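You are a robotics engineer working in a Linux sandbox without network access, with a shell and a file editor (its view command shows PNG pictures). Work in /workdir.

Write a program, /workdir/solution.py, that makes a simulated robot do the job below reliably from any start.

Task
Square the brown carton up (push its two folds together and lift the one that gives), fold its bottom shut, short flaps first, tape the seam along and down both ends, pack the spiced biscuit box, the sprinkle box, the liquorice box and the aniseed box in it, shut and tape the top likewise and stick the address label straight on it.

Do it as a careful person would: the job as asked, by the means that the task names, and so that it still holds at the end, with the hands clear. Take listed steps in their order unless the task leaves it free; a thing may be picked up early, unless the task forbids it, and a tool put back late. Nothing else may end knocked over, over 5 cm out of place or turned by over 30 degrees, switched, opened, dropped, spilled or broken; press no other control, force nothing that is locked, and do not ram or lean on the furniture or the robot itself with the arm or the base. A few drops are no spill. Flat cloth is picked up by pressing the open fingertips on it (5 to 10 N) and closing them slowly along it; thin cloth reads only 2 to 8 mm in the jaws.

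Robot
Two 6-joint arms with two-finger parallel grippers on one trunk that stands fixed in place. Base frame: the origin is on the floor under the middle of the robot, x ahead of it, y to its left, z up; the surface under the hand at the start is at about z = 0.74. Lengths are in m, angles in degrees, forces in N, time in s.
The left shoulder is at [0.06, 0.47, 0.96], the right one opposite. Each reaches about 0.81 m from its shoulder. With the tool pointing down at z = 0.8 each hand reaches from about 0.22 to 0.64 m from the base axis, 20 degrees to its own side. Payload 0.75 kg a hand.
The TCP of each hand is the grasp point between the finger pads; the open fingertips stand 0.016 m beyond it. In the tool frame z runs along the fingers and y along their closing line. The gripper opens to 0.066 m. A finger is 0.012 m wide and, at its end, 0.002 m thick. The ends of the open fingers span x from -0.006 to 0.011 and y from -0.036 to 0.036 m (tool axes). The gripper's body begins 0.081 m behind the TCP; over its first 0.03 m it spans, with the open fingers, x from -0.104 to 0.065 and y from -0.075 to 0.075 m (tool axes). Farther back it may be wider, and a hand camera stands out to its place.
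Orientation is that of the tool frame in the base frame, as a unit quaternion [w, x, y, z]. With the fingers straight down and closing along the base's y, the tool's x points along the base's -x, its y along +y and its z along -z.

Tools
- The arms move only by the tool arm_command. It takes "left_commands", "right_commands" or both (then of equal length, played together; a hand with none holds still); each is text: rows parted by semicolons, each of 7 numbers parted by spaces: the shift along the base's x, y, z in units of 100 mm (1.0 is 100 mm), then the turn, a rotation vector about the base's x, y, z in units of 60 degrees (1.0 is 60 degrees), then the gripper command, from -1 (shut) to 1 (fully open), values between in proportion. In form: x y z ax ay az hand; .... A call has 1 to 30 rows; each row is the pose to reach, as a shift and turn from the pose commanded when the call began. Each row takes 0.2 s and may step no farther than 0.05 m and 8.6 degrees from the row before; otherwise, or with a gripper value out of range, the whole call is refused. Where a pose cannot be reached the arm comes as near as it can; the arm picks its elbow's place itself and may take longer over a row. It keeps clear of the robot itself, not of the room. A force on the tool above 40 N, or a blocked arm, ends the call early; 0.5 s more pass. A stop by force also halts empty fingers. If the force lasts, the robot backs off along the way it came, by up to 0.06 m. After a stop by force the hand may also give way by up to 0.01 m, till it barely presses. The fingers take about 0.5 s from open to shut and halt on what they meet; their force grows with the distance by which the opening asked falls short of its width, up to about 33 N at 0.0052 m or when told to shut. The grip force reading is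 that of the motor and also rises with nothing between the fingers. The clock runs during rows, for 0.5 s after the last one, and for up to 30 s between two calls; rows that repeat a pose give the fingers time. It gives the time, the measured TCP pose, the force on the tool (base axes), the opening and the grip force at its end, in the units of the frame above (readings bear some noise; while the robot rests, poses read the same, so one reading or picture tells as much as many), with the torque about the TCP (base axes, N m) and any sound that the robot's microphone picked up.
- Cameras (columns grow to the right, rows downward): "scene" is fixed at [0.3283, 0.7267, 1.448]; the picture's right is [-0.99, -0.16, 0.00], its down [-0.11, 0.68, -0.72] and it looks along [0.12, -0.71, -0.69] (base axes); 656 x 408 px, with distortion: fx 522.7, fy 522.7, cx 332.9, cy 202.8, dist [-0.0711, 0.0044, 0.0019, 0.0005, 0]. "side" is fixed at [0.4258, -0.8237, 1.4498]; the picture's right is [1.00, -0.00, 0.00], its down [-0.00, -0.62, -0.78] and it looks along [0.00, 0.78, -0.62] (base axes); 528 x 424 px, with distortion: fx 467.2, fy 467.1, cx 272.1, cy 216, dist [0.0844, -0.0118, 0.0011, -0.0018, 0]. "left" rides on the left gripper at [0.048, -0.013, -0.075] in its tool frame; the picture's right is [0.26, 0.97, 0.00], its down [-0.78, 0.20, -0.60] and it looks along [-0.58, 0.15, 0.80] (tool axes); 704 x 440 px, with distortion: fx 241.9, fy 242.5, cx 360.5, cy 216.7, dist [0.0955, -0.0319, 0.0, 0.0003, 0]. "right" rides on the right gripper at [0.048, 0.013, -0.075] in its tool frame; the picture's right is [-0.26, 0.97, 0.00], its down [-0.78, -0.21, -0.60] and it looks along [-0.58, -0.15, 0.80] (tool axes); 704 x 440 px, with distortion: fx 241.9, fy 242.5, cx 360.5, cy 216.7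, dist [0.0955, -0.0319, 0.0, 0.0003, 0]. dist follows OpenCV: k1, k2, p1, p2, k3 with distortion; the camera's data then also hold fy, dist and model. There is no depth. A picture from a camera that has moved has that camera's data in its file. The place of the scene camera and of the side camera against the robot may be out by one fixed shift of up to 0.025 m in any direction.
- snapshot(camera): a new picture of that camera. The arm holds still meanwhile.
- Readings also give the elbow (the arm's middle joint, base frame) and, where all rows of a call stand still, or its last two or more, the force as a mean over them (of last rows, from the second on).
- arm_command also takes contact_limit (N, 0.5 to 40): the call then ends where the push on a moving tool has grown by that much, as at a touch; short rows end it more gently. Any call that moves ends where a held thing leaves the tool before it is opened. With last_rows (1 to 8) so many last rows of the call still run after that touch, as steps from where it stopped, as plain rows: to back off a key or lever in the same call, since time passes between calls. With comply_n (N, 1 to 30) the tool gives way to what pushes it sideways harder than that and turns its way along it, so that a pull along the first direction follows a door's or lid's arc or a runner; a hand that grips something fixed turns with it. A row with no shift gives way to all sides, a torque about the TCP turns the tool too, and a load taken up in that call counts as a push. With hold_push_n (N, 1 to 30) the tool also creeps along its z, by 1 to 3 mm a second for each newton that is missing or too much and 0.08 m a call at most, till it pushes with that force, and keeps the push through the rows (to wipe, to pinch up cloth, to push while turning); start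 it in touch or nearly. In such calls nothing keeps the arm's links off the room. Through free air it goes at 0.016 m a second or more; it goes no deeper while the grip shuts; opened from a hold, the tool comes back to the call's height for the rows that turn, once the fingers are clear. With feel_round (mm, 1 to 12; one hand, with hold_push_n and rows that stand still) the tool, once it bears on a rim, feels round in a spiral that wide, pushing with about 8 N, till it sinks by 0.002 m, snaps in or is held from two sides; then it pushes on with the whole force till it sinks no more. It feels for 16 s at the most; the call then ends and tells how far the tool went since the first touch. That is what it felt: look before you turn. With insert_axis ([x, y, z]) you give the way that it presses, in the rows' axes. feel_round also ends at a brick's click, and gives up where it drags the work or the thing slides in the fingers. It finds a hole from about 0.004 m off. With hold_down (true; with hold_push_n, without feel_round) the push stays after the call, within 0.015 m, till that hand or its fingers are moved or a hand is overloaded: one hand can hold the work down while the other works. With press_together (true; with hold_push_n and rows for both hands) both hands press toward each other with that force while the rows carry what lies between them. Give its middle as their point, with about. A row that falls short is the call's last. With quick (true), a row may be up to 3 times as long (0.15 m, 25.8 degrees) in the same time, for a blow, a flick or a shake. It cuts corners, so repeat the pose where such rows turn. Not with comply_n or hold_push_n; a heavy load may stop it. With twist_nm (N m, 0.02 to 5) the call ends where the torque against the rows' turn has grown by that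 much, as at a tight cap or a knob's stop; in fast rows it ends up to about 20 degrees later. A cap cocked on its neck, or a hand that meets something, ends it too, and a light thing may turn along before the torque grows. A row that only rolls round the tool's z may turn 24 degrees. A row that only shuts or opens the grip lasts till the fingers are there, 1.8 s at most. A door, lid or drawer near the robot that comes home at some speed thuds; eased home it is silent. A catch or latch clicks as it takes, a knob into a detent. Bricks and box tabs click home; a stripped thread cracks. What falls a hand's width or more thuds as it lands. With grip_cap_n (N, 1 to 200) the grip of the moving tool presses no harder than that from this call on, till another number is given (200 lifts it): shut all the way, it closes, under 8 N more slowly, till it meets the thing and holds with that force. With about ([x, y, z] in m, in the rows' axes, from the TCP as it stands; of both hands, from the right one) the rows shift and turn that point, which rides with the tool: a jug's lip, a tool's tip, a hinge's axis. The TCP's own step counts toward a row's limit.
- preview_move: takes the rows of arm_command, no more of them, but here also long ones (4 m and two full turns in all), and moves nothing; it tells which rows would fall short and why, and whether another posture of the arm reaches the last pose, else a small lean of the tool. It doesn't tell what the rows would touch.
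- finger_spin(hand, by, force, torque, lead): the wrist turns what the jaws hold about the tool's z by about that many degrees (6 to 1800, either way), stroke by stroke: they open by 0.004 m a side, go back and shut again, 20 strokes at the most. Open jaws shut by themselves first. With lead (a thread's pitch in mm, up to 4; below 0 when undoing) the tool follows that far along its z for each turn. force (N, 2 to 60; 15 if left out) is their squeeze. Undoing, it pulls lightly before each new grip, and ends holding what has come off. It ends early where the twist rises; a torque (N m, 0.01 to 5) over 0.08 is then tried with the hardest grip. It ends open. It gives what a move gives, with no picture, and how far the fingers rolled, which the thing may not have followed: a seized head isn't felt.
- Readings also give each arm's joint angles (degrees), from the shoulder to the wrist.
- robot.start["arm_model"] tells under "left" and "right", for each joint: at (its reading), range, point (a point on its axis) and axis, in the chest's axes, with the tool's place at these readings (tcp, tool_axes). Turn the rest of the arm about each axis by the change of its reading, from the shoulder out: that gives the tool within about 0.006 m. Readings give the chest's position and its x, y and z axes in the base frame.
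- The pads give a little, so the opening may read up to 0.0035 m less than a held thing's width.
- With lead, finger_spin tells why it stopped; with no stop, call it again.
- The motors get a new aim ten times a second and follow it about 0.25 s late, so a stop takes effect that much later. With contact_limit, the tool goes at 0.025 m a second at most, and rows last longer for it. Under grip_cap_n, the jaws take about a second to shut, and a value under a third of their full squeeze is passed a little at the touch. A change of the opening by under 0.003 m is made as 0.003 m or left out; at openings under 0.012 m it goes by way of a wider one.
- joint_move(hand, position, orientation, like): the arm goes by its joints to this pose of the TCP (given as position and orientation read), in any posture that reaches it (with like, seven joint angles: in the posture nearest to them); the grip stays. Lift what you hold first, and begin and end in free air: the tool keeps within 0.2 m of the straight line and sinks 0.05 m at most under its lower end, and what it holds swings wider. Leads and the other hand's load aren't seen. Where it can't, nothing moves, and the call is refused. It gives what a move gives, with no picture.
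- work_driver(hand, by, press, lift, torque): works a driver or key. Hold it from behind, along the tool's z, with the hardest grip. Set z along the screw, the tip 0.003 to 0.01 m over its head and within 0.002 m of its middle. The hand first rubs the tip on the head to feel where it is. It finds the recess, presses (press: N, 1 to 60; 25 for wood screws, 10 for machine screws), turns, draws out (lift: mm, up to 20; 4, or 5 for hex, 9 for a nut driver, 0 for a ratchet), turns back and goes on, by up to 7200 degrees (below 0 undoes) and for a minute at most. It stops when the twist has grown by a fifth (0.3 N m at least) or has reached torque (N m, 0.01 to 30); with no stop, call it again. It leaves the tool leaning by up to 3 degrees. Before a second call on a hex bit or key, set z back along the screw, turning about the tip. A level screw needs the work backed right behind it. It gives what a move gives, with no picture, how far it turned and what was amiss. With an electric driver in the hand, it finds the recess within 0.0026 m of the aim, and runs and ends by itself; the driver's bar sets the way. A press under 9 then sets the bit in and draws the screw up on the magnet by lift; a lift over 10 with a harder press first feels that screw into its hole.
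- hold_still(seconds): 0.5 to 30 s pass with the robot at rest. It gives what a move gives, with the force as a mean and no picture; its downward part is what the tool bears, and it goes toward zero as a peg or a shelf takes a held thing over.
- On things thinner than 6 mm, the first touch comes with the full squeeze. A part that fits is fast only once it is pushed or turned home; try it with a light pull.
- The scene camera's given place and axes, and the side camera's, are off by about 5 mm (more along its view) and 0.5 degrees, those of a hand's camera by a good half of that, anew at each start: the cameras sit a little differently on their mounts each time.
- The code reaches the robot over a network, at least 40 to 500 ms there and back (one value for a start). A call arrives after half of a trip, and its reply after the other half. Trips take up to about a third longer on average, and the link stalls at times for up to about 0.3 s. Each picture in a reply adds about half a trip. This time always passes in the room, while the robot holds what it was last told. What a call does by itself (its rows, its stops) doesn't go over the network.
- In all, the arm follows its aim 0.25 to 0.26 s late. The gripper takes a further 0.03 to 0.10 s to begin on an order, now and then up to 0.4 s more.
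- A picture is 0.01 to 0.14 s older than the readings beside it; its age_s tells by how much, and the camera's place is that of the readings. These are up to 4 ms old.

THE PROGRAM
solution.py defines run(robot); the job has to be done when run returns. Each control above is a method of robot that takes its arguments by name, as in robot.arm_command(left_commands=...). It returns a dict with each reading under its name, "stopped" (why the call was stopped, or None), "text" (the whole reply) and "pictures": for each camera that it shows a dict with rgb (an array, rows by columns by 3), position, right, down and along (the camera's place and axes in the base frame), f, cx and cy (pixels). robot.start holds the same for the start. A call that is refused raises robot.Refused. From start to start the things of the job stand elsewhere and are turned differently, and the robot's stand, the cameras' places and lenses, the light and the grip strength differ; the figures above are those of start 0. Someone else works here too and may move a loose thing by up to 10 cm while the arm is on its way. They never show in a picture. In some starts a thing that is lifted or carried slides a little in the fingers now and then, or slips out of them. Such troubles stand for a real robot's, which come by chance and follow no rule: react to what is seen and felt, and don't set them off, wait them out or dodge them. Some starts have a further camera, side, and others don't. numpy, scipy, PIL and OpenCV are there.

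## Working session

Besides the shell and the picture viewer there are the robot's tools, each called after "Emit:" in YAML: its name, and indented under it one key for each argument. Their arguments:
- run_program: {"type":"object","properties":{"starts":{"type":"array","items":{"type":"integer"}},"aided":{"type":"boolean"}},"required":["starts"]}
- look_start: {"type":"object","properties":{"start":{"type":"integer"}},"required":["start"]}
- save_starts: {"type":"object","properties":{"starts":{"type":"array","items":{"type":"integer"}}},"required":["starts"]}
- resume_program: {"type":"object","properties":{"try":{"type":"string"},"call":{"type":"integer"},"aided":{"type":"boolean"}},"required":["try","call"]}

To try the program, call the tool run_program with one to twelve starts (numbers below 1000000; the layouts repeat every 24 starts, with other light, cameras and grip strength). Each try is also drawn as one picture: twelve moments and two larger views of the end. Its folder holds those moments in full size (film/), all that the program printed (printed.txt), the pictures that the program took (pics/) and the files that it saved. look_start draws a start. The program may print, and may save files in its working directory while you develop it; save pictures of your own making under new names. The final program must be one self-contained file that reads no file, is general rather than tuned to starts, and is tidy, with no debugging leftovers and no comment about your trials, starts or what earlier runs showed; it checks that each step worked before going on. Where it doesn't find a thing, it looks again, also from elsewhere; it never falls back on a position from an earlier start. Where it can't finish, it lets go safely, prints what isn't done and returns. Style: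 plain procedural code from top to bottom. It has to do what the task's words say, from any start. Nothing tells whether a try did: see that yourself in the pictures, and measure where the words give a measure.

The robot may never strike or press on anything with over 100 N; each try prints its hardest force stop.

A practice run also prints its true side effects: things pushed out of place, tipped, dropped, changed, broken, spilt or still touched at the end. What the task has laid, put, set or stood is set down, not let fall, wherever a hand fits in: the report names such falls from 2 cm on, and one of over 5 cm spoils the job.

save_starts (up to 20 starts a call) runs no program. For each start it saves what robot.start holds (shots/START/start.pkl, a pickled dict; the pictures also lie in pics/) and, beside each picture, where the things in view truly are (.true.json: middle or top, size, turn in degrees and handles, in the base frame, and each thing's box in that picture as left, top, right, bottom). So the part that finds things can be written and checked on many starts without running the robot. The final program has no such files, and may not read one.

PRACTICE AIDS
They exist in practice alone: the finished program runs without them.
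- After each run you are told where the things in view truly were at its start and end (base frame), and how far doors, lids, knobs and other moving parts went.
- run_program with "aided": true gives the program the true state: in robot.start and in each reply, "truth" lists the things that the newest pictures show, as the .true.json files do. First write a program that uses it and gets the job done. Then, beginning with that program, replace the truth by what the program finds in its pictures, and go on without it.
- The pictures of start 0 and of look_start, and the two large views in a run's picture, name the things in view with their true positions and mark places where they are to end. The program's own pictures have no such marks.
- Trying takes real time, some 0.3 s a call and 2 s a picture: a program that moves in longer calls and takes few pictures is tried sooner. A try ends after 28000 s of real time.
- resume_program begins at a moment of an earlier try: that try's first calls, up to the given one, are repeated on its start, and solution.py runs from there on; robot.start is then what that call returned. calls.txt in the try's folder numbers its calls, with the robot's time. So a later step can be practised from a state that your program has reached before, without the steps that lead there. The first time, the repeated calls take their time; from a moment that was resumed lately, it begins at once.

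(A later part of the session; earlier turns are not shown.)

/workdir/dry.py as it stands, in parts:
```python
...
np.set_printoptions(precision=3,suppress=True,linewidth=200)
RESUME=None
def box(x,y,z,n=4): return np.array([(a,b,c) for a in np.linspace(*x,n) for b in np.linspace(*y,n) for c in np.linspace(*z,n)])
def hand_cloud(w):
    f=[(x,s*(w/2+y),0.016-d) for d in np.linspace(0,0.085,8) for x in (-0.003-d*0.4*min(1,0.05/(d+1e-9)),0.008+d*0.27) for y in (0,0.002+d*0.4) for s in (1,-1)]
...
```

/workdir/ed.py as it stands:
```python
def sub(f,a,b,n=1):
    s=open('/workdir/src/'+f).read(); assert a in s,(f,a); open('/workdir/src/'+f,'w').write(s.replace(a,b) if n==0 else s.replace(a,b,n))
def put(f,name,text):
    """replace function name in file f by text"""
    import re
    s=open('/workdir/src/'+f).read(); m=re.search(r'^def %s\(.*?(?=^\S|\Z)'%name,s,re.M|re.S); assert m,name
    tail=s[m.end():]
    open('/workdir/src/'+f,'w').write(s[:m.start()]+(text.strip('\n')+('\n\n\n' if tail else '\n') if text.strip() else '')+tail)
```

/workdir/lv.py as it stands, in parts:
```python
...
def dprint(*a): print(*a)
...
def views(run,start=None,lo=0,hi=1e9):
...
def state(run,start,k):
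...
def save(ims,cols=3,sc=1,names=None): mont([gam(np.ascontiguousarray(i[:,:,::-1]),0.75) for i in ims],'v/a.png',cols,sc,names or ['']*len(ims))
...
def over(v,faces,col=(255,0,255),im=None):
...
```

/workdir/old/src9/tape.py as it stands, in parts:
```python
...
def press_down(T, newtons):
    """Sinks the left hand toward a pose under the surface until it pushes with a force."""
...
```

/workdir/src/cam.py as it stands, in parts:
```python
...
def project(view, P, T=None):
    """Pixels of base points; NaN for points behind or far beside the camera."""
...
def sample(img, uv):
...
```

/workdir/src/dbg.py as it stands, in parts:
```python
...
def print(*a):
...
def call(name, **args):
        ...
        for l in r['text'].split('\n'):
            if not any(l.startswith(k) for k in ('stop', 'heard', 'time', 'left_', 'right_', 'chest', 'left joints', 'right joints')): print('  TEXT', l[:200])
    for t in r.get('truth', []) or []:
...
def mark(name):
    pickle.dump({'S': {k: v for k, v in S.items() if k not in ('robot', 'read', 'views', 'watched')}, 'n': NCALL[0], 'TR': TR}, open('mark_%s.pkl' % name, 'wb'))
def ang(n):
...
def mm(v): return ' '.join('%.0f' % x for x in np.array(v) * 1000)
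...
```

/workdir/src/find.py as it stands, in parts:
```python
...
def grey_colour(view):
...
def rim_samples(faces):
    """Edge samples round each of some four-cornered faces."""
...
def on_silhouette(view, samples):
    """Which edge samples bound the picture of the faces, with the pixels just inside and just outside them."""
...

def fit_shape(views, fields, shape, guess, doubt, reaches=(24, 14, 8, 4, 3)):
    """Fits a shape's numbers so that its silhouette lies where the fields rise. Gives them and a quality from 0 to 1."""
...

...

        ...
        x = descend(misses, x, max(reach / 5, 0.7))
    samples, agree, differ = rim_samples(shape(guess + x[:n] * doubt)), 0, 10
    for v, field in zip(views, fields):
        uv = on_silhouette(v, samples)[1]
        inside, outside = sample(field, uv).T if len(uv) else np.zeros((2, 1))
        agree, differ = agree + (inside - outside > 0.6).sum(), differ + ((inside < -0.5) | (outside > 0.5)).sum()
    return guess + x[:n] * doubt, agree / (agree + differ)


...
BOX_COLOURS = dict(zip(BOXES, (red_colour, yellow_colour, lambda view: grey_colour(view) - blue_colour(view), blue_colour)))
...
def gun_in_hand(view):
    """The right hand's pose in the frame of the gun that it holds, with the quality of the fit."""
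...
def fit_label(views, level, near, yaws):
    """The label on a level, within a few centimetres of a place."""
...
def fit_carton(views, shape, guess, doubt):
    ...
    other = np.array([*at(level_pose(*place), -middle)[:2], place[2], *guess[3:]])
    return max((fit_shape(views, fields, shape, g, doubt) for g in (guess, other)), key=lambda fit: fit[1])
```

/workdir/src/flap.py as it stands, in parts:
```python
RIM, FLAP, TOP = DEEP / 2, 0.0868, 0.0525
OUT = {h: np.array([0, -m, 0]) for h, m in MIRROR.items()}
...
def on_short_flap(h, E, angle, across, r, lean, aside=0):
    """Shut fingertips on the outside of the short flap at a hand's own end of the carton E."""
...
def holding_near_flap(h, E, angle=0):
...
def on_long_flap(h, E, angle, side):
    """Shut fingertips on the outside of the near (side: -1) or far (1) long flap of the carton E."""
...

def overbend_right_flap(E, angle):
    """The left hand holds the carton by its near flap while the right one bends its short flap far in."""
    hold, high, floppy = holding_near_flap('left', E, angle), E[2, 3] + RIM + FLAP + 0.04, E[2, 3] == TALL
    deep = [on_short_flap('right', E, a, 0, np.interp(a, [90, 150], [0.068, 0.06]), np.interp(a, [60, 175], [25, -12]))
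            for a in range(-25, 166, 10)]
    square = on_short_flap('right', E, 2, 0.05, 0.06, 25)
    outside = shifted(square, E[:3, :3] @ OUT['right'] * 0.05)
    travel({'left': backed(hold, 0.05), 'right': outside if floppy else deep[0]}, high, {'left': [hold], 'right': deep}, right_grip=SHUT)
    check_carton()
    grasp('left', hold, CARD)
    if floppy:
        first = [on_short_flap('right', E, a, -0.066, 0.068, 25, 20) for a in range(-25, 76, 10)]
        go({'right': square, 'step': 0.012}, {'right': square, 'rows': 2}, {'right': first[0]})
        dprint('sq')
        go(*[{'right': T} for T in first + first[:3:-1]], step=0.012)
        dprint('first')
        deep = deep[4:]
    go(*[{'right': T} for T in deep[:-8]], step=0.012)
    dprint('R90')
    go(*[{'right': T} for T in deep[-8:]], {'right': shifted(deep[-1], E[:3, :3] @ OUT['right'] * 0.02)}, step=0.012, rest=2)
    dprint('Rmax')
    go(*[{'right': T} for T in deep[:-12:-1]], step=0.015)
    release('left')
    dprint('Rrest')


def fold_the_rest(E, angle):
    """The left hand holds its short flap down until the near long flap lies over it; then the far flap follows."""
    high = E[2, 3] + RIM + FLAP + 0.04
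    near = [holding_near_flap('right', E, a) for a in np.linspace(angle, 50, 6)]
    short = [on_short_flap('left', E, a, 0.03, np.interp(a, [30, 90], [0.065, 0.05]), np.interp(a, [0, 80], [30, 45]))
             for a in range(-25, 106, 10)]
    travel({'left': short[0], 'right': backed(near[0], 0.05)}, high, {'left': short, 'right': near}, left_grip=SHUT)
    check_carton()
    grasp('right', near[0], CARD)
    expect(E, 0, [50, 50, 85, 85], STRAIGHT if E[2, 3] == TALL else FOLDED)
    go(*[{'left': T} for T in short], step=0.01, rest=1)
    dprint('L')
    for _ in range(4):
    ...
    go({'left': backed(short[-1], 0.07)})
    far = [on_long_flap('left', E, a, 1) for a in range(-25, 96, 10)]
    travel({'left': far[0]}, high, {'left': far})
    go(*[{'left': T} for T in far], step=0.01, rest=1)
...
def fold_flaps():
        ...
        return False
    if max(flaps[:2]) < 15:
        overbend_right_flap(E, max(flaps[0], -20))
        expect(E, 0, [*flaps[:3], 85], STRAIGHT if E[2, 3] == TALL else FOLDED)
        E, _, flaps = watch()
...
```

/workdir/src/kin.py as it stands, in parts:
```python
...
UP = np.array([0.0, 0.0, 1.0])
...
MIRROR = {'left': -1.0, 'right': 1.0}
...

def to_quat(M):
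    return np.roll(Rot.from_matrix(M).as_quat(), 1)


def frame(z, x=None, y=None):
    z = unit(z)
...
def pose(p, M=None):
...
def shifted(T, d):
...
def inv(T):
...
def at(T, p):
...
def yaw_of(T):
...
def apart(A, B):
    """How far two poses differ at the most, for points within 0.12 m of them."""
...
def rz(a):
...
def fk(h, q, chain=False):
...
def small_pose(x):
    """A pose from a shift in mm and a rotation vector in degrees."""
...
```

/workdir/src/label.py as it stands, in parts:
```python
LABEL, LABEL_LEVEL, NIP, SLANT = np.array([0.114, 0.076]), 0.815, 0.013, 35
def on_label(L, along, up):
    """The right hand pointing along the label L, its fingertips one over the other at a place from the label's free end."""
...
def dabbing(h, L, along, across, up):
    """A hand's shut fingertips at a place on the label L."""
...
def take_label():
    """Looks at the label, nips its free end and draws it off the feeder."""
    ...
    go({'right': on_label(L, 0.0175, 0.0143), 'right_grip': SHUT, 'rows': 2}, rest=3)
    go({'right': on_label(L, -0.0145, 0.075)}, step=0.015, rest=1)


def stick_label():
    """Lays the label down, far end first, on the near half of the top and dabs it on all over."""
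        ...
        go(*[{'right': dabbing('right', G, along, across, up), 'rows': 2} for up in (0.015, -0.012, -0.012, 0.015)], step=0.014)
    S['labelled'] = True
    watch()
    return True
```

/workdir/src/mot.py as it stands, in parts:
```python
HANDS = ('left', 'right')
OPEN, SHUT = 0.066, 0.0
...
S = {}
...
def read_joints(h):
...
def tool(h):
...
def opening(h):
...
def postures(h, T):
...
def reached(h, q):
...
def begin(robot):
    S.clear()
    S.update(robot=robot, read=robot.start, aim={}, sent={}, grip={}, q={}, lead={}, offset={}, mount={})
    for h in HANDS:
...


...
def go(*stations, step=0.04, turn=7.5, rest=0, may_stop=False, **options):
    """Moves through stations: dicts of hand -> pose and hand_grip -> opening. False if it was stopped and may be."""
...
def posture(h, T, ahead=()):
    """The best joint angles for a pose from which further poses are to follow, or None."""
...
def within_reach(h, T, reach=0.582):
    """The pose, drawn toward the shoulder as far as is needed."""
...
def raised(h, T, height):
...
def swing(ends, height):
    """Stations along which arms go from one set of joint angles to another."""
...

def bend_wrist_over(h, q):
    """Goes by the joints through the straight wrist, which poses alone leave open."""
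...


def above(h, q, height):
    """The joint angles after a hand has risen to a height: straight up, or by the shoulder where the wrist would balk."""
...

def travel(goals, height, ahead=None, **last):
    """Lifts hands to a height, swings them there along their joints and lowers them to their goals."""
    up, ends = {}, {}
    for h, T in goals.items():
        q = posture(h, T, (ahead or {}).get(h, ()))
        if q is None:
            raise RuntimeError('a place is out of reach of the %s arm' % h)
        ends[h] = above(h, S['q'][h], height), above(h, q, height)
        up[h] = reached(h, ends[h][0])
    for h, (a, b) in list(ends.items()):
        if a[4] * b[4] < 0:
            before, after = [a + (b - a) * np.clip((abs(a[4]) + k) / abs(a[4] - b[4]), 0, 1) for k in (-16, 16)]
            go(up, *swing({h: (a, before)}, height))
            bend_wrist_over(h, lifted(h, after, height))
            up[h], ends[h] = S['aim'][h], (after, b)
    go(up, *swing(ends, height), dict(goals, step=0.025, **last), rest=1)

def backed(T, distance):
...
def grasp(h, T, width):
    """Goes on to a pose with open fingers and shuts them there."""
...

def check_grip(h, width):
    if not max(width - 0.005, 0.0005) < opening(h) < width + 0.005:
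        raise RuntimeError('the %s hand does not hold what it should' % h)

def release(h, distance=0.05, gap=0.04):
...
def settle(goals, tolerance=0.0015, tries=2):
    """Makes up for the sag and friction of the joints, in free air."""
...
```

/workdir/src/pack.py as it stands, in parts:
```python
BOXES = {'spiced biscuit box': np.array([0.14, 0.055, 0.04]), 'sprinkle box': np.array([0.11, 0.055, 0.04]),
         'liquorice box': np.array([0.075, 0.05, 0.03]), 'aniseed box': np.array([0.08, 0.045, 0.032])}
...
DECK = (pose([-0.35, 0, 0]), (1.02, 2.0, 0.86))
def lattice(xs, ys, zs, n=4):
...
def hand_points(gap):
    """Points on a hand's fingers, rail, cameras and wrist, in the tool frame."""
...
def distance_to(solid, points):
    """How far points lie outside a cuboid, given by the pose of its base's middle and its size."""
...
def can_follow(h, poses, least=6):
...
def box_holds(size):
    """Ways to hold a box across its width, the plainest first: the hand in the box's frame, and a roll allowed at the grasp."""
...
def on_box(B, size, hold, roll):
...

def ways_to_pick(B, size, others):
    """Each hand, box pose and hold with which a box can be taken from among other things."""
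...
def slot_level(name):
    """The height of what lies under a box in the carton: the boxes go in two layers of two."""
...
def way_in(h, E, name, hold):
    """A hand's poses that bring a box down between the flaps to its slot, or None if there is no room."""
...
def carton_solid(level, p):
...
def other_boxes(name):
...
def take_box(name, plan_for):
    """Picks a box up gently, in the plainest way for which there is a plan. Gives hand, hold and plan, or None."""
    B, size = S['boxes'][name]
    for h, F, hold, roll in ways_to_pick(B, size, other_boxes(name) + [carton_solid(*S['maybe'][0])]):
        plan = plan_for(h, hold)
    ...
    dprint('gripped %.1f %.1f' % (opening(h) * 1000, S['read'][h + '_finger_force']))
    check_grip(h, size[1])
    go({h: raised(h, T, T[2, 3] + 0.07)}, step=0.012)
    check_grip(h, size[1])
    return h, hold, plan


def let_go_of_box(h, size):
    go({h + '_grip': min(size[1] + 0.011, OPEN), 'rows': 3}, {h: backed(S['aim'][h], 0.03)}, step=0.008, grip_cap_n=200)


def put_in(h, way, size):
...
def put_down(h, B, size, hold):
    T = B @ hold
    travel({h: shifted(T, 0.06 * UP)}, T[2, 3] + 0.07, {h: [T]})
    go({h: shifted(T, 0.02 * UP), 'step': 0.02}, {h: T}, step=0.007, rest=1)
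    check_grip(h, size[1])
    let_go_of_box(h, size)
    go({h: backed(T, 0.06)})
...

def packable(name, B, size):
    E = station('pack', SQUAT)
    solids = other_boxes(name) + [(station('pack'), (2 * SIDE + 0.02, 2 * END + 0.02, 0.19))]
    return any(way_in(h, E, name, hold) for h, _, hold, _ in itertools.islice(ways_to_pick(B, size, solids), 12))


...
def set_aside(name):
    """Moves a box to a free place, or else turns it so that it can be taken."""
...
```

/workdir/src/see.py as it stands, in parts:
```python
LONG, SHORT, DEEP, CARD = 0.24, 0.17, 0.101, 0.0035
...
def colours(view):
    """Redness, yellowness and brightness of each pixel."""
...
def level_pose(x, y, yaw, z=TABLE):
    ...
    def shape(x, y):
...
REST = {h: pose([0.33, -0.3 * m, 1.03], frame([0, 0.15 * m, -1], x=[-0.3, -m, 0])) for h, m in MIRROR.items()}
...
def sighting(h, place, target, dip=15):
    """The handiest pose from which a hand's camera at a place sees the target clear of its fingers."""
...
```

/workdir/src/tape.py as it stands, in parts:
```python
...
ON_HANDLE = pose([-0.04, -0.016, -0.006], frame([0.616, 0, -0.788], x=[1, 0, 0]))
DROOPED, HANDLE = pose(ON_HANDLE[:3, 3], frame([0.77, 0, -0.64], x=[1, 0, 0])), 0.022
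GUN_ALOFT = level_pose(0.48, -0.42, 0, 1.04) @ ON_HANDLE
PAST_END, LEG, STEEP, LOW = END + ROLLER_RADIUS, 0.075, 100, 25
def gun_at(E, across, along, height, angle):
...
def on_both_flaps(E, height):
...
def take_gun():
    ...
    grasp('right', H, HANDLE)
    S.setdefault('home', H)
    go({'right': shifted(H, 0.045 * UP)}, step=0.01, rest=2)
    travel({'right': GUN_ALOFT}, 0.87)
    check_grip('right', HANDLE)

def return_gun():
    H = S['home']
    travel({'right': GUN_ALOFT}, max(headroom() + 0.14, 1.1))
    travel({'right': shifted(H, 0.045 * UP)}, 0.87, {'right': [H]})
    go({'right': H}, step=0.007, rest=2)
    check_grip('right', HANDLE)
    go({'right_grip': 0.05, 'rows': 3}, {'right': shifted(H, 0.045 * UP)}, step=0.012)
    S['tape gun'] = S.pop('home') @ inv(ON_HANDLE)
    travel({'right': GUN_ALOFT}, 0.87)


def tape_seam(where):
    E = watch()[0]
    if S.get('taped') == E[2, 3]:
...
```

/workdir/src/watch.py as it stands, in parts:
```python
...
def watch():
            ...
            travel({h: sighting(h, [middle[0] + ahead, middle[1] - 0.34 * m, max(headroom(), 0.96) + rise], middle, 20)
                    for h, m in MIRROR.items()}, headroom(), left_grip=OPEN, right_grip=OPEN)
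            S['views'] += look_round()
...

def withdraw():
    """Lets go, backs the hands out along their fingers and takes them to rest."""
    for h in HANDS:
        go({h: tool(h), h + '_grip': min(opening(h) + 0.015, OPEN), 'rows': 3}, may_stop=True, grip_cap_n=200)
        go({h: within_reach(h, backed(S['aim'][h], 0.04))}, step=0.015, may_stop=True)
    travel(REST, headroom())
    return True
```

View /workdir/v/a.png

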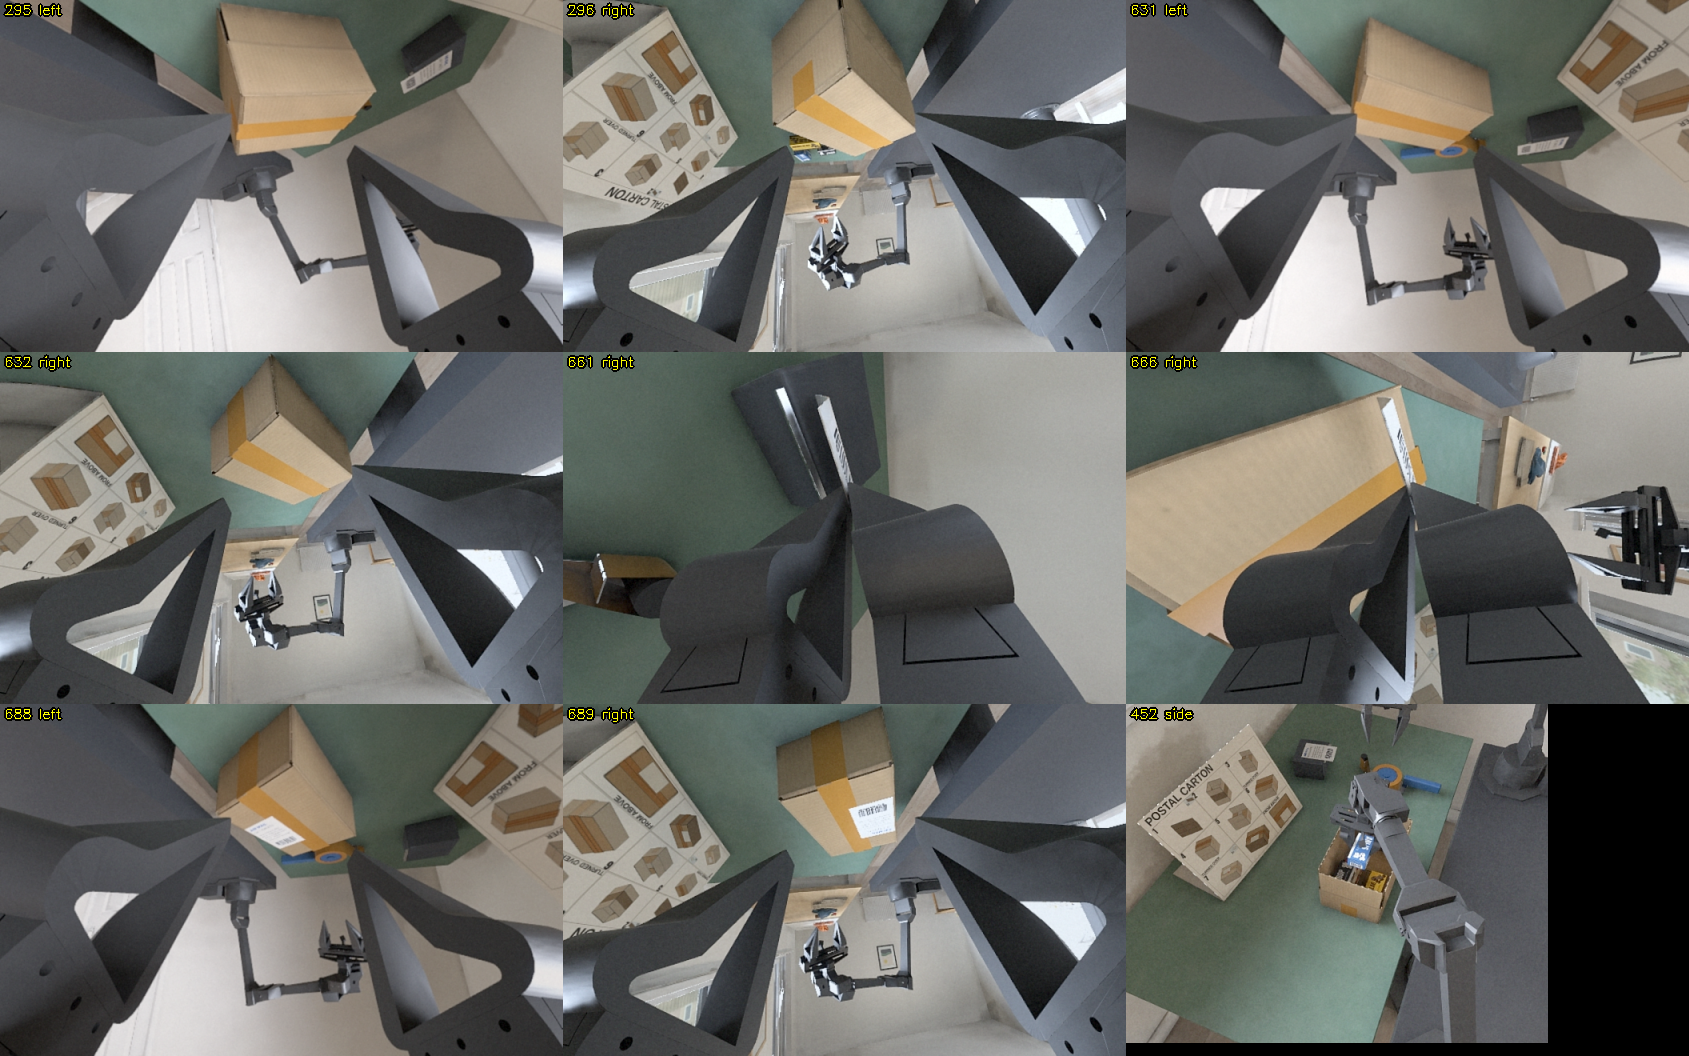

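```bash
cd /workdir; cat > q.py <<'EOF'
from lv import *
ims=[];names=[]
for s in (1,2):
    V=views(103,s)
    for k,v in enumerate(V):
        nxt=V[k+1]['tag'] if k+1<len(V) else ''
        if v['tag'].startswith('pack') and nxt!=v['tag']: ims.append(v['rgb'][:330,130:570]);names.append('%d %d %s'%(s,v['n'],v['camera']))
    for v in [v for v in V if v['tag'].startswith('stick') and v['camera']=='right' and v['opening']<0.002][:2]: ims.append(cv2.resize(v['rgb'][20:185,230:450],None,fx=2,fy=2));names.append('%d %d'%(s,v['n']))
save(ims,6,0.62,names)
EOF
python3 q.py
```

```text
(no output)
```

View /workdir/v/a.png

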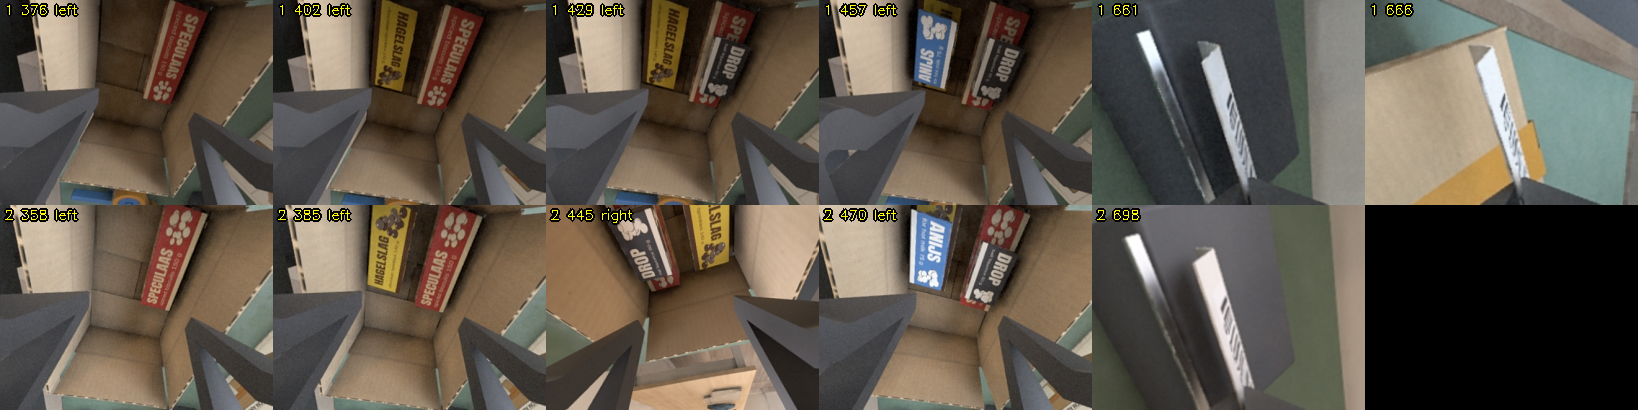

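```bash
cd /workdir; python3 - <<'EOF'
from ed import *
put('mot.py','bend_wrist_over','')
put('mot.py','travel','''
def travel(goals, height, ahead=None, **last):
    """Lifts hands to a height, swings them there along their joints and lowers them to their goals."""
    up, ends, flips = {}, {}, []
    for h, T in goals.items():
        q = posture(h, T, (ahead or {}).get(h, ()))
        if q is None:
            raise RuntimeError('a place is out of reach of the %s arm' % h)
        a, b = above(h, S['q'][h], height), above(h, q, height)
        up[h], ends[h] = reached(h, a), (a, b)
        if a[4] * b[4] < 0:
            before, after = a + (b - a) * a[4] / (a[4] - b[4]) + np.outer([14, -14], np.eye(6)[4]) * np.sign(a[4])
            flips += swing({h: (a, before)}, height) + swing({h: (before, after)}, height)
            ends[h] = after, b
    go(up, *flips, *swing(ends, height), dict(goals, step=0.025, **last), rest=1)
''')
sub('mot.py','''def check_grip(h, width):
    if not max(width - 0.005, 0.0005) < opening(h) < width + 0.005:
''','''def holds(h, width):
    return max(width - 0.005, 0.0005) < opening(h) < width + 0.005


def check_grip(h, width):
    if not holds(h, width):
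''')
sub('mot.py',"offset={}, mount={})","offset={}, mount={}, carried={})")
sub('kin.py','''def to_quat(M):
    return np.roll(Rot.from_matrix(M).as_quat(), 1)


''','')
s=open('dry.py').read()
open('dry.py','w').write(s.replace("RESUME=None","RESUME=None\ndef to_quat(M): return np.roll(Rot.from_matrix(M).as_quat(), 1)\ndef mm(v): return ''"))
# flaps
put('flap.py','overbend_right_flap','''
def overbend_right_flap(E, angle):
    """The left hand holds the near flap aside; the right one bends the far flap aside and its short flap far in."""
    hold, high, floppy = holding_near_flap('left', E, angle), E[2, 3] + RIM + FLAP + 0.04, E[2, 3] == TALL
    splay = [on_long_flap('right', E, a, 1) for a in (55, 0, -22)]
    deep = [on_short_flap('right', E, a, 0, np.interp(a, [90, 150], [0.068, 0.06]), np.interp(a, [60, 175], [25, -12]))
            for a in range(-25, 166, 10)]
    square = on_short_flap('right', E, 2, 0.05, 0.06, 25)
    outside = shifted(square, E[:3, :3] @ OUT['right'] * 0.05)
    travel({'left': backed(hold, 0.05), 'right': shifted(splay[0], 0.07 * UP)}, high, {'left': [hold], 'right': splay}, right_grip=SHUT)
    check_carton()
    grasp('left', hold, CARD)
    go({'left': holding_near_flap('left', E, -10), 'right': shifted(splay[0], 0.03 * UP)}, *[{'right': T} for T in splay[1:]], step=0.012, rest=2)
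    dprint('splayed')
    go({'right': shifted(splay[1], 0.01 * UP)}, step=0.02)
    travel({'right': outside if floppy else deep[0]}, high, {'right': deep})
    if floppy:
        first = [on_short_flap('right', E, a, -0.066, 0.068, 25, 20) for a in range(-25, 76, 10)]
        go({'right': square, 'step': 0.012}, {'right': square, 'rows': 2}, {'right': first[0]})
        dprint('sq')
        go(*[{'right': T} for T in first + first[:3:-1]], step=0.012)
        dprint('first')
        deep = deep[4:]
    go(*[{'right': T} for T in deep[:-8]], step=0.012)
    dprint('R90')
    go(*[{'right': T} for T in deep[-8:]], {'right': shifted(deep[-1], E[:3, :3] @ OUT['right'] * 0.012)}, step=0.012, rest=2)
    dprint('Rmax')
    go(*[{'right': T} for T in deep[:-12:-1]], {'left': hold}, step=0.015)
    release('left')
    dprint('Rrest')
''')
sub('flap.py',"for a in np.linspace(angle, 50, 6)]","for a in np.linspace(min(angle, 12) - 12 if angle < 12 else angle, 50, 6)]\n    hold = holding_near_flap('right', E, angle)")
sub('flap.py',"np.linspace(min(angle, 12) - 12 if angle < 12 else angle, 50, 6)","np.linspace(-10 if angle < 15 else angle, 50, 6)")
sub('flap.py',"""'right': backed(near[0], 0.05)}, high, {'left': short, 'right': near}, left_grip=SHUT)
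    check_carton()
    grasp('right', near[0], CARD)
""","""'right': backed(hold, 0.05)}, high, {'left': short, 'right': near}, left_grip=SHUT)
    check_carton()
    grasp('right', hold, CARD)
""")
sub('flap.py',"    go(*[{'left': T} for T in short], step=0.01, rest=1)\n","    go({'right': near[0], 'turn': 4}, *[{'left': T} for T in short], step=0.01, rest=1)\n")
sub('flap.py',"for a in range(-25, 96, 10)]\n    travel({'left': far[0]}","for a in range(-45, 96, 10)]\n    travel({'left': far[0]}")
sub('flap.py',"expect(E, 0, [*flaps[:3], 85],","expect(E, 0, [flaps[0], -12, flaps[2], 85],")
sub('flap.py',"    if max(flaps[:2]) < 15:\n","    if max(flaps[:2]) < 12:\n")
# fits
sub('find.py','''    samples, agree, differ = rim_samples(shape(guess + x[:n] * doubt)), 0, 10
    for v, field in zip(views, fields):
        uv = on_silhouette(v, samples)[1]
        inside, outside = sample(field, uv).T if len(uv) else np.zeros((2, 1))
        agree, differ = agree + (inside - outside > 0.6).sum(), differ + ((inside < -0.5) | (outside > 0.5)).sum()
    return guess + x[:n] * doubt, agree / (agree + differ)
''','''    agree, differ = agreement(views, fields, shape(guess + x[:n] * doubt))
    return guess + x[:n] * doubt, agree / (agree + differ + 10)
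''')
sub('find.py','def fit_shape(','''def agreement(views, fields, faces):
    """At how many samples of the faces' silhouettes the fields rise as they should, and at how many they gainsay them."""
    samples, counts = rim_samples(faces), np.zeros(2)
    for v, field in zip(views, fields):
        uv = on_silhouette(v, samples)[1]
        inside, outside = sample(field, uv).T if len(uv) else np.zeros((2, 1))
        counts += (inside - outside > 0.6).sum(), ((inside < -0.5) | (outside > 0.5)).sum()
    return counts


def fit_shape(''')
sub('find.py','''    return max((fit_shape(views, fields, shape, g, doubt) for g in (guess, other)), key=lambda fit: fit[1])
''','''    p, quality = max((fit_shape(views, fields, shape, g, doubt) for g in (guess, other)), key=lambda fit: fit[1])
    bent = p.copy()
    for k, changes in ((3, np.arange(-28, 29, 4)), *[(k, np.arange(-25, 96, 6) - p[k]) for k in range(4, 8)]):
        tried = [bent + np.eye(12)[k] * change for change in (0, *changes)]
        scores = [agreement(views, fields, shape(t)) @ [1, -1] for t in tried]
        bent = tried[np.argmax(scores)] if max(scores) > scores[0] + 8 else bent
    return max((p, quality), fit_shape(views, fields, shape, bent, doubt) if (bent != p).any() else (p, 0), key=lambda fit: fit[1])
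''')
EOF
cat > q.py <<'EOF'
from lv import *
import time
for r,s,n in ((103,0,187),(103,0,164),(103,2,517),(103,2,538),(103,2,565),(103,2,317),(103,2,54),(103,2,117),(103,1,298),(103,18,512)):
    V=views(r,s,n-3,n);S['maybe']=V[0]['maybe'];t=time.time()
    q,(l,p)=carton_state(V);T=V[-1]['TR'];e='top' if l==SQUAT else 'bottom'
    print(s,n,'%.2f'%q,p[3:8].round(),'%.1fs'%(time.time()-t),[T['brown carton '+k]['now'] for k in ['left wall']+['%s %s flap'%(k,e) for k in ('front','back','left','right')]])
EOF
python3 q.py
```

```text
0 187 0.86 [10. -3.  2. -3. -3.] 1.0s [100.0, -1.4, -1.6, 0.0, 1.5]
0 164 0.88 [-10.  -1.  -1.   1. -12.] 2.0s [79.3, -0.1, -1.5, 0.0, -0.0]
2 517 0.86 [ 2. 27. 19. 75. 82.] 2.0s [88.9, 17.2, 26.8, 85.0, 94.2]
2 538 0.90 [ 2. 20. 16. 73. 82.] 1.0s [88.9, 16.4, 20.8, 84.8, 94.3]
2 565 0.85 [ 1. 48. 50. 80. 85.] 1.8s [89.0, 48.4, 45.8, 88.0, 94.2]
2 317 0.85 [88. 91. 90. 85. 88.] 1.8s [88.3, 90.2, 90.2, 89.9, 90.0]
2 54 0.89 [ 4.  2.  0. -2.  5.] 0.8s [2.0, 0.0, 0.0, 0.0, -0.0]
2 117 0.95 [83. -0. -0. -2.  2.] 1.9s [82.6, 0.5, 0.0, -0.0, -0.0]
1 298 0.92 [-1. 88. 87. 87. 87.] 1.9s [89.0, 90.2, 90.3, 90.0, 90.0]
18 512 0.87 [ 3.  3.  2.  2. 85.] 2.1s [87.8, 1.2, 1.0, -1.5, 93.5]
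```

```bash
cd /workdir; python3 - <<'EOF'
from ed import *
put('watch.py','withdraw','''
def withdraw():
    """Lets go of what isn't carried and backs out along the fingers, puts back what is carried and takes the hands to rest."""
    for h in HANDS:
        if h in S['carried'] and not S['carried'][h][0]():
            del S['carried'][h]
        if h not in S['carried']:
            go({h: tool(h), h + '_grip': min(opening(h) + 0.015, OPEN), 'rows': 3}, may_stop=True, grip_cap_n=200)
            go({h: within_reach(h, backed(S['aim'][h], 0.04))}, step=0.015, may_stop=True)
    travel({h: REST[h] for h in HANDS if h not in S['carried']}, headroom())
    for _, put_back in list(S['carried'].values()):
        put_back()
    travel(REST, headroom())
    return True
''')
sub('watch.py',"for h, m in MIRROR.items()}, headroom(), left_grip=OPEN, right_grip=OPEN)","for h, m in MIRROR.items()}, headroom(), **{h + '_grip': OPEN for h in HANDS if h not in S['carried']})")
# gun
sub('tape.py',"""    S.setdefault('home', H)
""","""    S.setdefault('home', H)
    S['carried']['right'] = lambda: holds('right', HANDLE), return_gun
""")
put('tape.py','return_gun','''
def return_gun():
    H = S['home']
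    if S['aim']['right'][1, 3] > -0.3:
        travel({'right': GUN_ALOFT}, max(headroom() + 0.14, 1.1))
    travel({'right': shifted(H, 0.045 * UP)}, 0.87, {'right': [H]})
    go({'right': H}, step=0.007, rest=2)
    check_grip('right', HANDLE)
    go({'right_grip': 0.05, 'rows': 3}, {'right': shifted(H, 0.045 * UP)}, step=0.012)
    S['tape gun'] = S.pop('home') @ inv(ON_HANDLE)
    del S['carried']['right']
    travel({'right': GUN_ALOFT}, 0.87)
''')
sub('tape.py',"    if S['aim']['right'][1, 3] > -0.3:\n","    if apart(S['aim']['right'], H) > 0.1:\n")
put('tape.py','tape_seam','''
def tape_cover(E):
    """Looks at both ends of the carton. Gives the share of the seam under tape and how far the tape runs down each end."""
    middle = at(E, [0, 0, TOP - 0.02])
    travel({h: sighting(h, at(E, [0.17 if h == 'left' else -0.1, -0.3 * m, TOP + 0.17]), middle, 20) for h, m in MIRROR.items()}, headroom())
    views, along, down = [look(h) for h in HANDS], np.linspace(-0.11, 0.11, 23), np.arange(0.005, 0.046, 0.005)

    def taped(view, line):
        yellow = sample(colours(view)[1], project(view, at(E, np.array(line)[:, None] + np.outer([-0.012, 0.012, -0.055, 0.055], [1, 0, 0]))))
        return yellow[:, :2].min(1) - np.median(yellow[:, 2:]) > 0.15

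    seam = np.max([taped(v, [(0, y, TOP) for y in along]) for v in views], 0).mean()
    return seam, [0.005 * taped(v, [(0, -MIRROR[v['camera']] * END, TOP - z) for z in down]).sum() for v in views]


def tape_seam(where):
    E, _, flaps = watch()
    if min(flaps[:2]) > 70:
        seam, legs = tape_cover(E)
        dprint('cover %.2f %s' % (seam, mm(legs)))
        if seam > 0.9 and min(legs) > 0.022:
            return True
    if not bring_to(where, 0.02):
        return False
    take_gun()
    travel({'left': on_both_flaps(E, 0.07), 'right': gun_at(E, 0, -PAST_END - 0.03, 0.02, 95)}, 1.04, left_grip=OPEN)
    held, quality = gun_in_hand(look('right'))
    dprint('held %.2f' % quality)
    S['held'] = held if quality > 0.6 else DROOPED
    check_carton()
    check_grip('right', HANDLE)
    hold_flaps(E)
    expect(E, 0, FOLDED, STRAIGHT if E[2, 3] == TALL else FOLDED)
    lay_tape(E)
    travel({'left': shifted(REST['left'], [0.1, 0.05, 0])}, headroom())
    check_grip('right', HANDLE)
    return_gun()
    return False
''')
# boxes
put('pack.py','ways_to_pick','''
def arm_points(h, T):
    """Points on an open hand and on the forearm behind it."""
    _, elbow, wrist = fk(h, postures(h, T)[0], True)
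    return np.vstack([at(T, hand_points(OPEN)), *[np.linspace(elbow, wrist, 8) + 0.04 * d for d in np.vstack([np.eye(3), -np.eye(3)])]])


def ways_to_pick(B, size, others, carton):
    """Each hand, box pose and hold with which a box can be taken from among other things."""
    far = max(B[0, 3] + 0.07, 0.65)
    for hold, roll in box_holds(size):
        for h, F in itertools.product(HANDS, (B, B @ pose([0, 0, 0], rz(np.pi)))):
            T = on_box(F, size, hold, roll)
            points, way = at(T, hand_points(OPEN)), [backed(T, 0.09), backed(T, 0.045), T, shifted(T, 0.02 * UP)]
            if (points[:, 0].max() < far and all(distance_to(o, points).min() > 0.004 for o in [DECK, *others])
                    and can_follow(h, way) and min(distance_to(carton, arm_points(h, A)).min() for A in way) > 0.012):
                yield h, F, hold, roll
''')
sub('pack.py',"ways_to_pick(B, size, other_boxes(name) + [carton_solid(*S['maybe'][0])]):","ways_to_pick(B, size, other_boxes(name), carton_solid(*S['maybe'][0])):")
put('pack.py','packable','''
def packable(name, B, size):
    ways = ways_to_pick(B, size, other_boxes(name), (station('pack'), (2 * SIDE + 0.02, 2 * END + 0.02, 0.19)))
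    return any(way_in(h, station('pack', SQUAT), name, hold) for h, _, hold, _ in itertools.islice(ways, 12))
''')
sub('pack.py',"""    check_grip(h, size[1])
    go({h: raised(h, T, T[2, 3] + 0.07)}, step=0.012)
""","""    check_grip(h, size[1])
    S['carried'][h] = lambda: holds(h, size[1]), lambda: put_down(h, T @ inv(hold), size, hold)
    go({h: raised(h, T, T[2, 3] + 0.07)}, step=0.012)
""")
sub('pack.py',"""def let_go_of_box(h, size):
""","""def let_go_of_box(h, size):
    check_grip(h, size[1])
    del S['carried'][h]
""")
sub('pack.py',"""{h: T}, step=0.007, rest=1)
    check_grip(h, size[1])
    let_go_of_box""","""{h: T}, step=0.007, rest=1)
    let_go_of_box""")
sub('pack.py',"travel({h: shifted(T, 0.06 * UP)}, T[2, 3] + 0.07, {h: [T]})","travel({h: shifted(T, 0.06 * UP)}, min(S['aim'][h][2, 3], headroom() + 0.08), {h: [T]})")
put('pack.py','pack','''
def colour_inside(view, E, name):
    """The area inside the carton that shows a box's colour, as a share of the box's top."""
    level = slot_level(name) + S['boxes'][name][1][2] - RIM
    uv = project(view, at(E, lattice((-0.075, 0.075), (-0.11, 0.11), (level, level), 30)[::30]))[None]
    field = BOX_COLOURS[name](view) * view['clear']
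    if name == 'liquorice box':
        field *= colours(view)[2] < np.median(sample(colours(view)[2], uv))
    return sample(field, uv).mean() * 0.15 * 0.22 / np.prod(BOXES[name][:2])


def lies_in_carton(E, name):
    """Looks into the carton for a box."""
    travel({'left': sighting('left', at(E, [0, 0.03, 0.25]), at(E, [0, 0.03, -RIM]), 20)}, headroom() + 0.02, left_grip=OPEN)
    share = colour_inside(look('left'), E, name)
    dprint('inside %.2f' % share)
    if share > 0.2:
        S['packed'].append(name)
    return share > 0.2


def pack(name):
    E, size = watch()[0], S['boxes'][name][1]
    if S.pop('lifted', None) == name and lies_in_carton(E, name):
        return True
    if not bring_to('pack', 0.03):
        return False
    S['lifted'] = name
    taken = take_box(name, lambda h, hold: way_in(h, E, name, hold))
    if not taken:
        set_aside(name)
        return False
    h, _, way = taken
    put_in(h, way, size)
    travel({'right': REST['right']}, headroom())
    return lies_in_carton(E, name)
''')
sub('pack.py',"    travel({'right': REST['right']}, headroom())\n","    if h == 'right':\n        travel({h: REST[h]}, headroom())\n")
put('label.py','stick_label','''
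def label_in_hand():
    """Whether the right hand's camera sees white paper before the shut fingertips."""
    view = look('right')
    view['T'] = inv(view['tool']) @ view['read'] @ small_pose(S['mount']['right'])
    paper = sample(grey_colour(view) * (colours(view)[2] > 110), project(view, lattice((-0.02, 0.02), (-0.005, 0.005), (0.026, 0.036), 9).reshape(9, 81, 3)))
    dprint('paper %.2f' % paper.max(1).mean())
    return paper.max(1).mean() > 0.6


def label_lies_on(G):
    """Whether the last look at the carton showed the label, straight, near the place G."""
    L, quality = fit_label(S['views'], G[2, 3], G[:3, 3], yaw_of(G) + np.arange(-12, 13, 4))
    dprint('lies %.2f %s %.1f' % (quality, mm(at(inv(G), L[:3, 3])[:2]), yaw_of(inv(G) @ L)))
    return quality > 0.5 and abs(yaw_of(inv(G) @ L)) < 8


def stick_label():
    """Lays the label down, far end first, on the near half of the top and dabs it on all over."""
    G = watch()[0] @ pose([-0.042, 0, TOP], rz(np.pi / 2))
    if 'right' not in S['carried']:
        if S.get('labelled') and label_lies_on(G):
            return True
        if not bring_to('label', 0.03):
            return False
        take_label()
    travel({'right': on_label(G, 0.0405, 0.1)}, 0.94)
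    if not label_in_hand():
        del S['carried']['right']
        raise RuntimeError('the label is not in the fingers')
    check_carton()
    go({'right': on_label(G, 0.0405, 0.085)}, rest=1)
    settle({'right': on_label(G, 0.0405, 0.085)})
    travel({'left': dabbing('left', G, 0.14, 0, 0.04)}, 0.95, {'left': [dabbing('left', G, 0.03, 0, 0)]}, left_grip=SHUT)
    go({'right': on_label(G, 0.0405, 0.069)}, step=0.005, rest=1)
    S['labelled'] = S['carried'].pop('right')
    arc = [(np.interp(a, [8.5, 43], [0.0975, 0.1005]), np.radians(a)) for a in (38, 32, 26, 20, 14, 8.5)]
    go(*[{'right': on_label(G, LABEL[0] - r * np.cos(a), r * np.sin(a))} for r, a in arc], step=0.005, rest=1)
    go({'left': dabbing('left', G, 0.03, 0, 0.03), 'step': 0.03}, {'left': dabbing('left', G, 0.03, 0, 0.004)}, step=0.008, rest=1)
    press_down('left', dabbing('left', G, 0.03, 0, -0.01), 8)
    go({'right_grip': 0.012, 'rows': 3}, {'right': on_label(G, -0.0185, 0.0203)}, step=0.006, rest=1)
    go({'right': on_label(G, -0.025, 0.06), 'left': dabbing('left', G, 0.03, 0, 0.03)}, step=0.02)
    travel({'left': REST['left'], 'right': dabbing('right', G, 0.042, 0.02, 0.03)}, 0.92, right_grip=SHUT)
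    for along, across in itertools.product((0.042, 0, -0.042), (0.02, -0.02)):
        go(*[{'right': dabbing('right', G, along, across, up), 'rows': 2} for up in (0.015, -0.012, -0.012, 0.015)], step=0.014)
    return False
''')
sub('label.py',"    S['labelled'] = S['carried'].pop('right')\n","    S['labelled'] = True\n    del S['carried']['right']\n")
sub('label.py',"""    go({'right': on_label(L, -0.0145, 0.075)}, step=0.015, rest=1)
""","""    S['carried']['right'] = lambda: True, lambda: None
    go({'right': on_label(L, -0.0145, 0.075)}, step=0.015, rest=1)
""")
sub('dbg.py',"not in ('robot', 'read', 'views', 'watched')}","not in ('robot', 'read', 'views', 'watched', 'carried')}")
sub('dbg.py',"print('  TEXT', l[:200])","print('  TEXT', l[:200], *[(read_joints(h).round(), S['q'][h].round()) for h in HANDS if h in l])")
EOF
cat > q.py <<'EOF'
from lv import *
def mm(v): return ' '.join('%.0f' % x for x in np.array(v) * 1000)
for s in (1,2):
    V=views(103,s);state(103,s,14)
    for k,v in enumerate(V):
        nxt=V[k+1]['tag'] if k+1<len(V) else ''
        if v['tag'].startswith('pack') and nxt!=v['tag']:
            l,p=v['maybe'][0];print(s,v['n'],[round(float(colour_inside(v,level_pose(*p[:3],l),n)),2) for n in BOXES])
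    for v in [v for v in V if v['tag'].startswith('stick') and v['camera']=='right' and v['opening']<0.002][:2]:
        look=lambda c:v;label_in_hand()
V=views(103,1);S['views']=V[-4:];l,p=V[-1]['maybe'][0];G=level_pose(*p[:3],l)@pose([-0.042, 0, TOP], rz(np.pi / 2));label_lies_on(G)
S['views']=[v for v in V if 645<=v['n']<=648];label_lies_on(G)
def travel(*a,**k): pass
def headroom(): return 1
for n in (295,631,645,688):
    W={v['camera']:v for v in V if n<=v['n']<=n+1};look=lambda c:W[c];l,p=[v for v in V if v['n']>n+3 or v is V[-1]][0]['maybe'][-1];print(n,tape_cover(level_pose(*p[:3],l)))
EOF
python3 q.py; sed -n '/^def sighting/,/^def survey_poses/p' src/see.py
```

```text
1 376 [0.61, 0.0, 0.03, 0.0]
1 402 [0.65, 0.81, 0.05, 0.0]
1 429 [0.31, 0.78, 0.41, 0.0]
1 457 [0.29, 0.08, 0.42, 0.59]
def sighting(h, place, target, dip=15):
    """The handiest pose from which a hand's camera at a place sees the target clear of its fingers."""
    best, usual = (1e9, None), posture(h, REST[h])
    place = [clear_of_shoulder(h, place), *place[1:]]
    for roll in range(0, 360, 15):
        sight = frame(np.subtract(target, place), x=rz(np.radians(roll))[:, 0]) @ rx(np.radians(-dip))
        T = pose(place, sight) @ inv(LENS[h])
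        q = posture(h, T)
        if q is not None and 12 < q[4] < 115:
            best = min(best, (np.abs(q - usual).sum() + 200 * T[2, 2], roll, T))
    return within_reach(h, pose(place, DOWN)) if best[-1] is None else best[-1]Traceback (most recent call last):
  File "/workdir/q.py", line 10, in <module>
    look=lambda c:v;label_in_hand()
                    ~~~~~~~~~~~~~^^
  File "<string>", line 1525, in label_in_hand
  File "<string>", line 439, in look
  File "<string>", line 182, in call
KeyError: 'robot'
```

```bash
cd /workdir; sed -i -e 's/^from lv import \*/from lv import *\nimport lv/' -e 's/look=lambda/lv.look=lambda/' -e 's/^def travel.*/lv.travel=lambda *a,**k:0;lv.sighting=lambda *a:0/' -e 's/^def headroom.*//' q.py; echo "def mm(v): return ' '.join('%.0f' % x for x in np.array(v) * 1000)" >> lv.py; python3 q.py
```

```text
1 376 [0.61, 0.0, 0.03, 0.0]
1 402 [0.65, 0.81, 0.05, 0.0]
1 429 [0.31, 0.78, 0.41, 0.0]
1 457 [0.29, 0.08, 0.42, 0.59]
paper 0.64
paper 0.60
2 358 [0.63, 0.0, 0.18, 0.0]
2 385 [0.63, 0.71, 0.16, 0.0]
2 445 [0.12, 0.5, 0.0, 0.0]
2 470 [0.27, 0.03, 0.65, 0.6]
paper 0.66
lies 0.94 -2 3 0.1
lies 0.42 59 15 7.1
295 (np.float64(1.0), [np.float64(0.035), np.float64(0.045)])
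631 (np.float64(1.0), [np.float64(0.045), np.float64(0.045)])
645 (np.float64(1.0), [np.float64(0.045), np.float64(0.045)])
688 (np.float64(0.4782608695652174), [np.float64(0.045), np.float64(0.045)])
```

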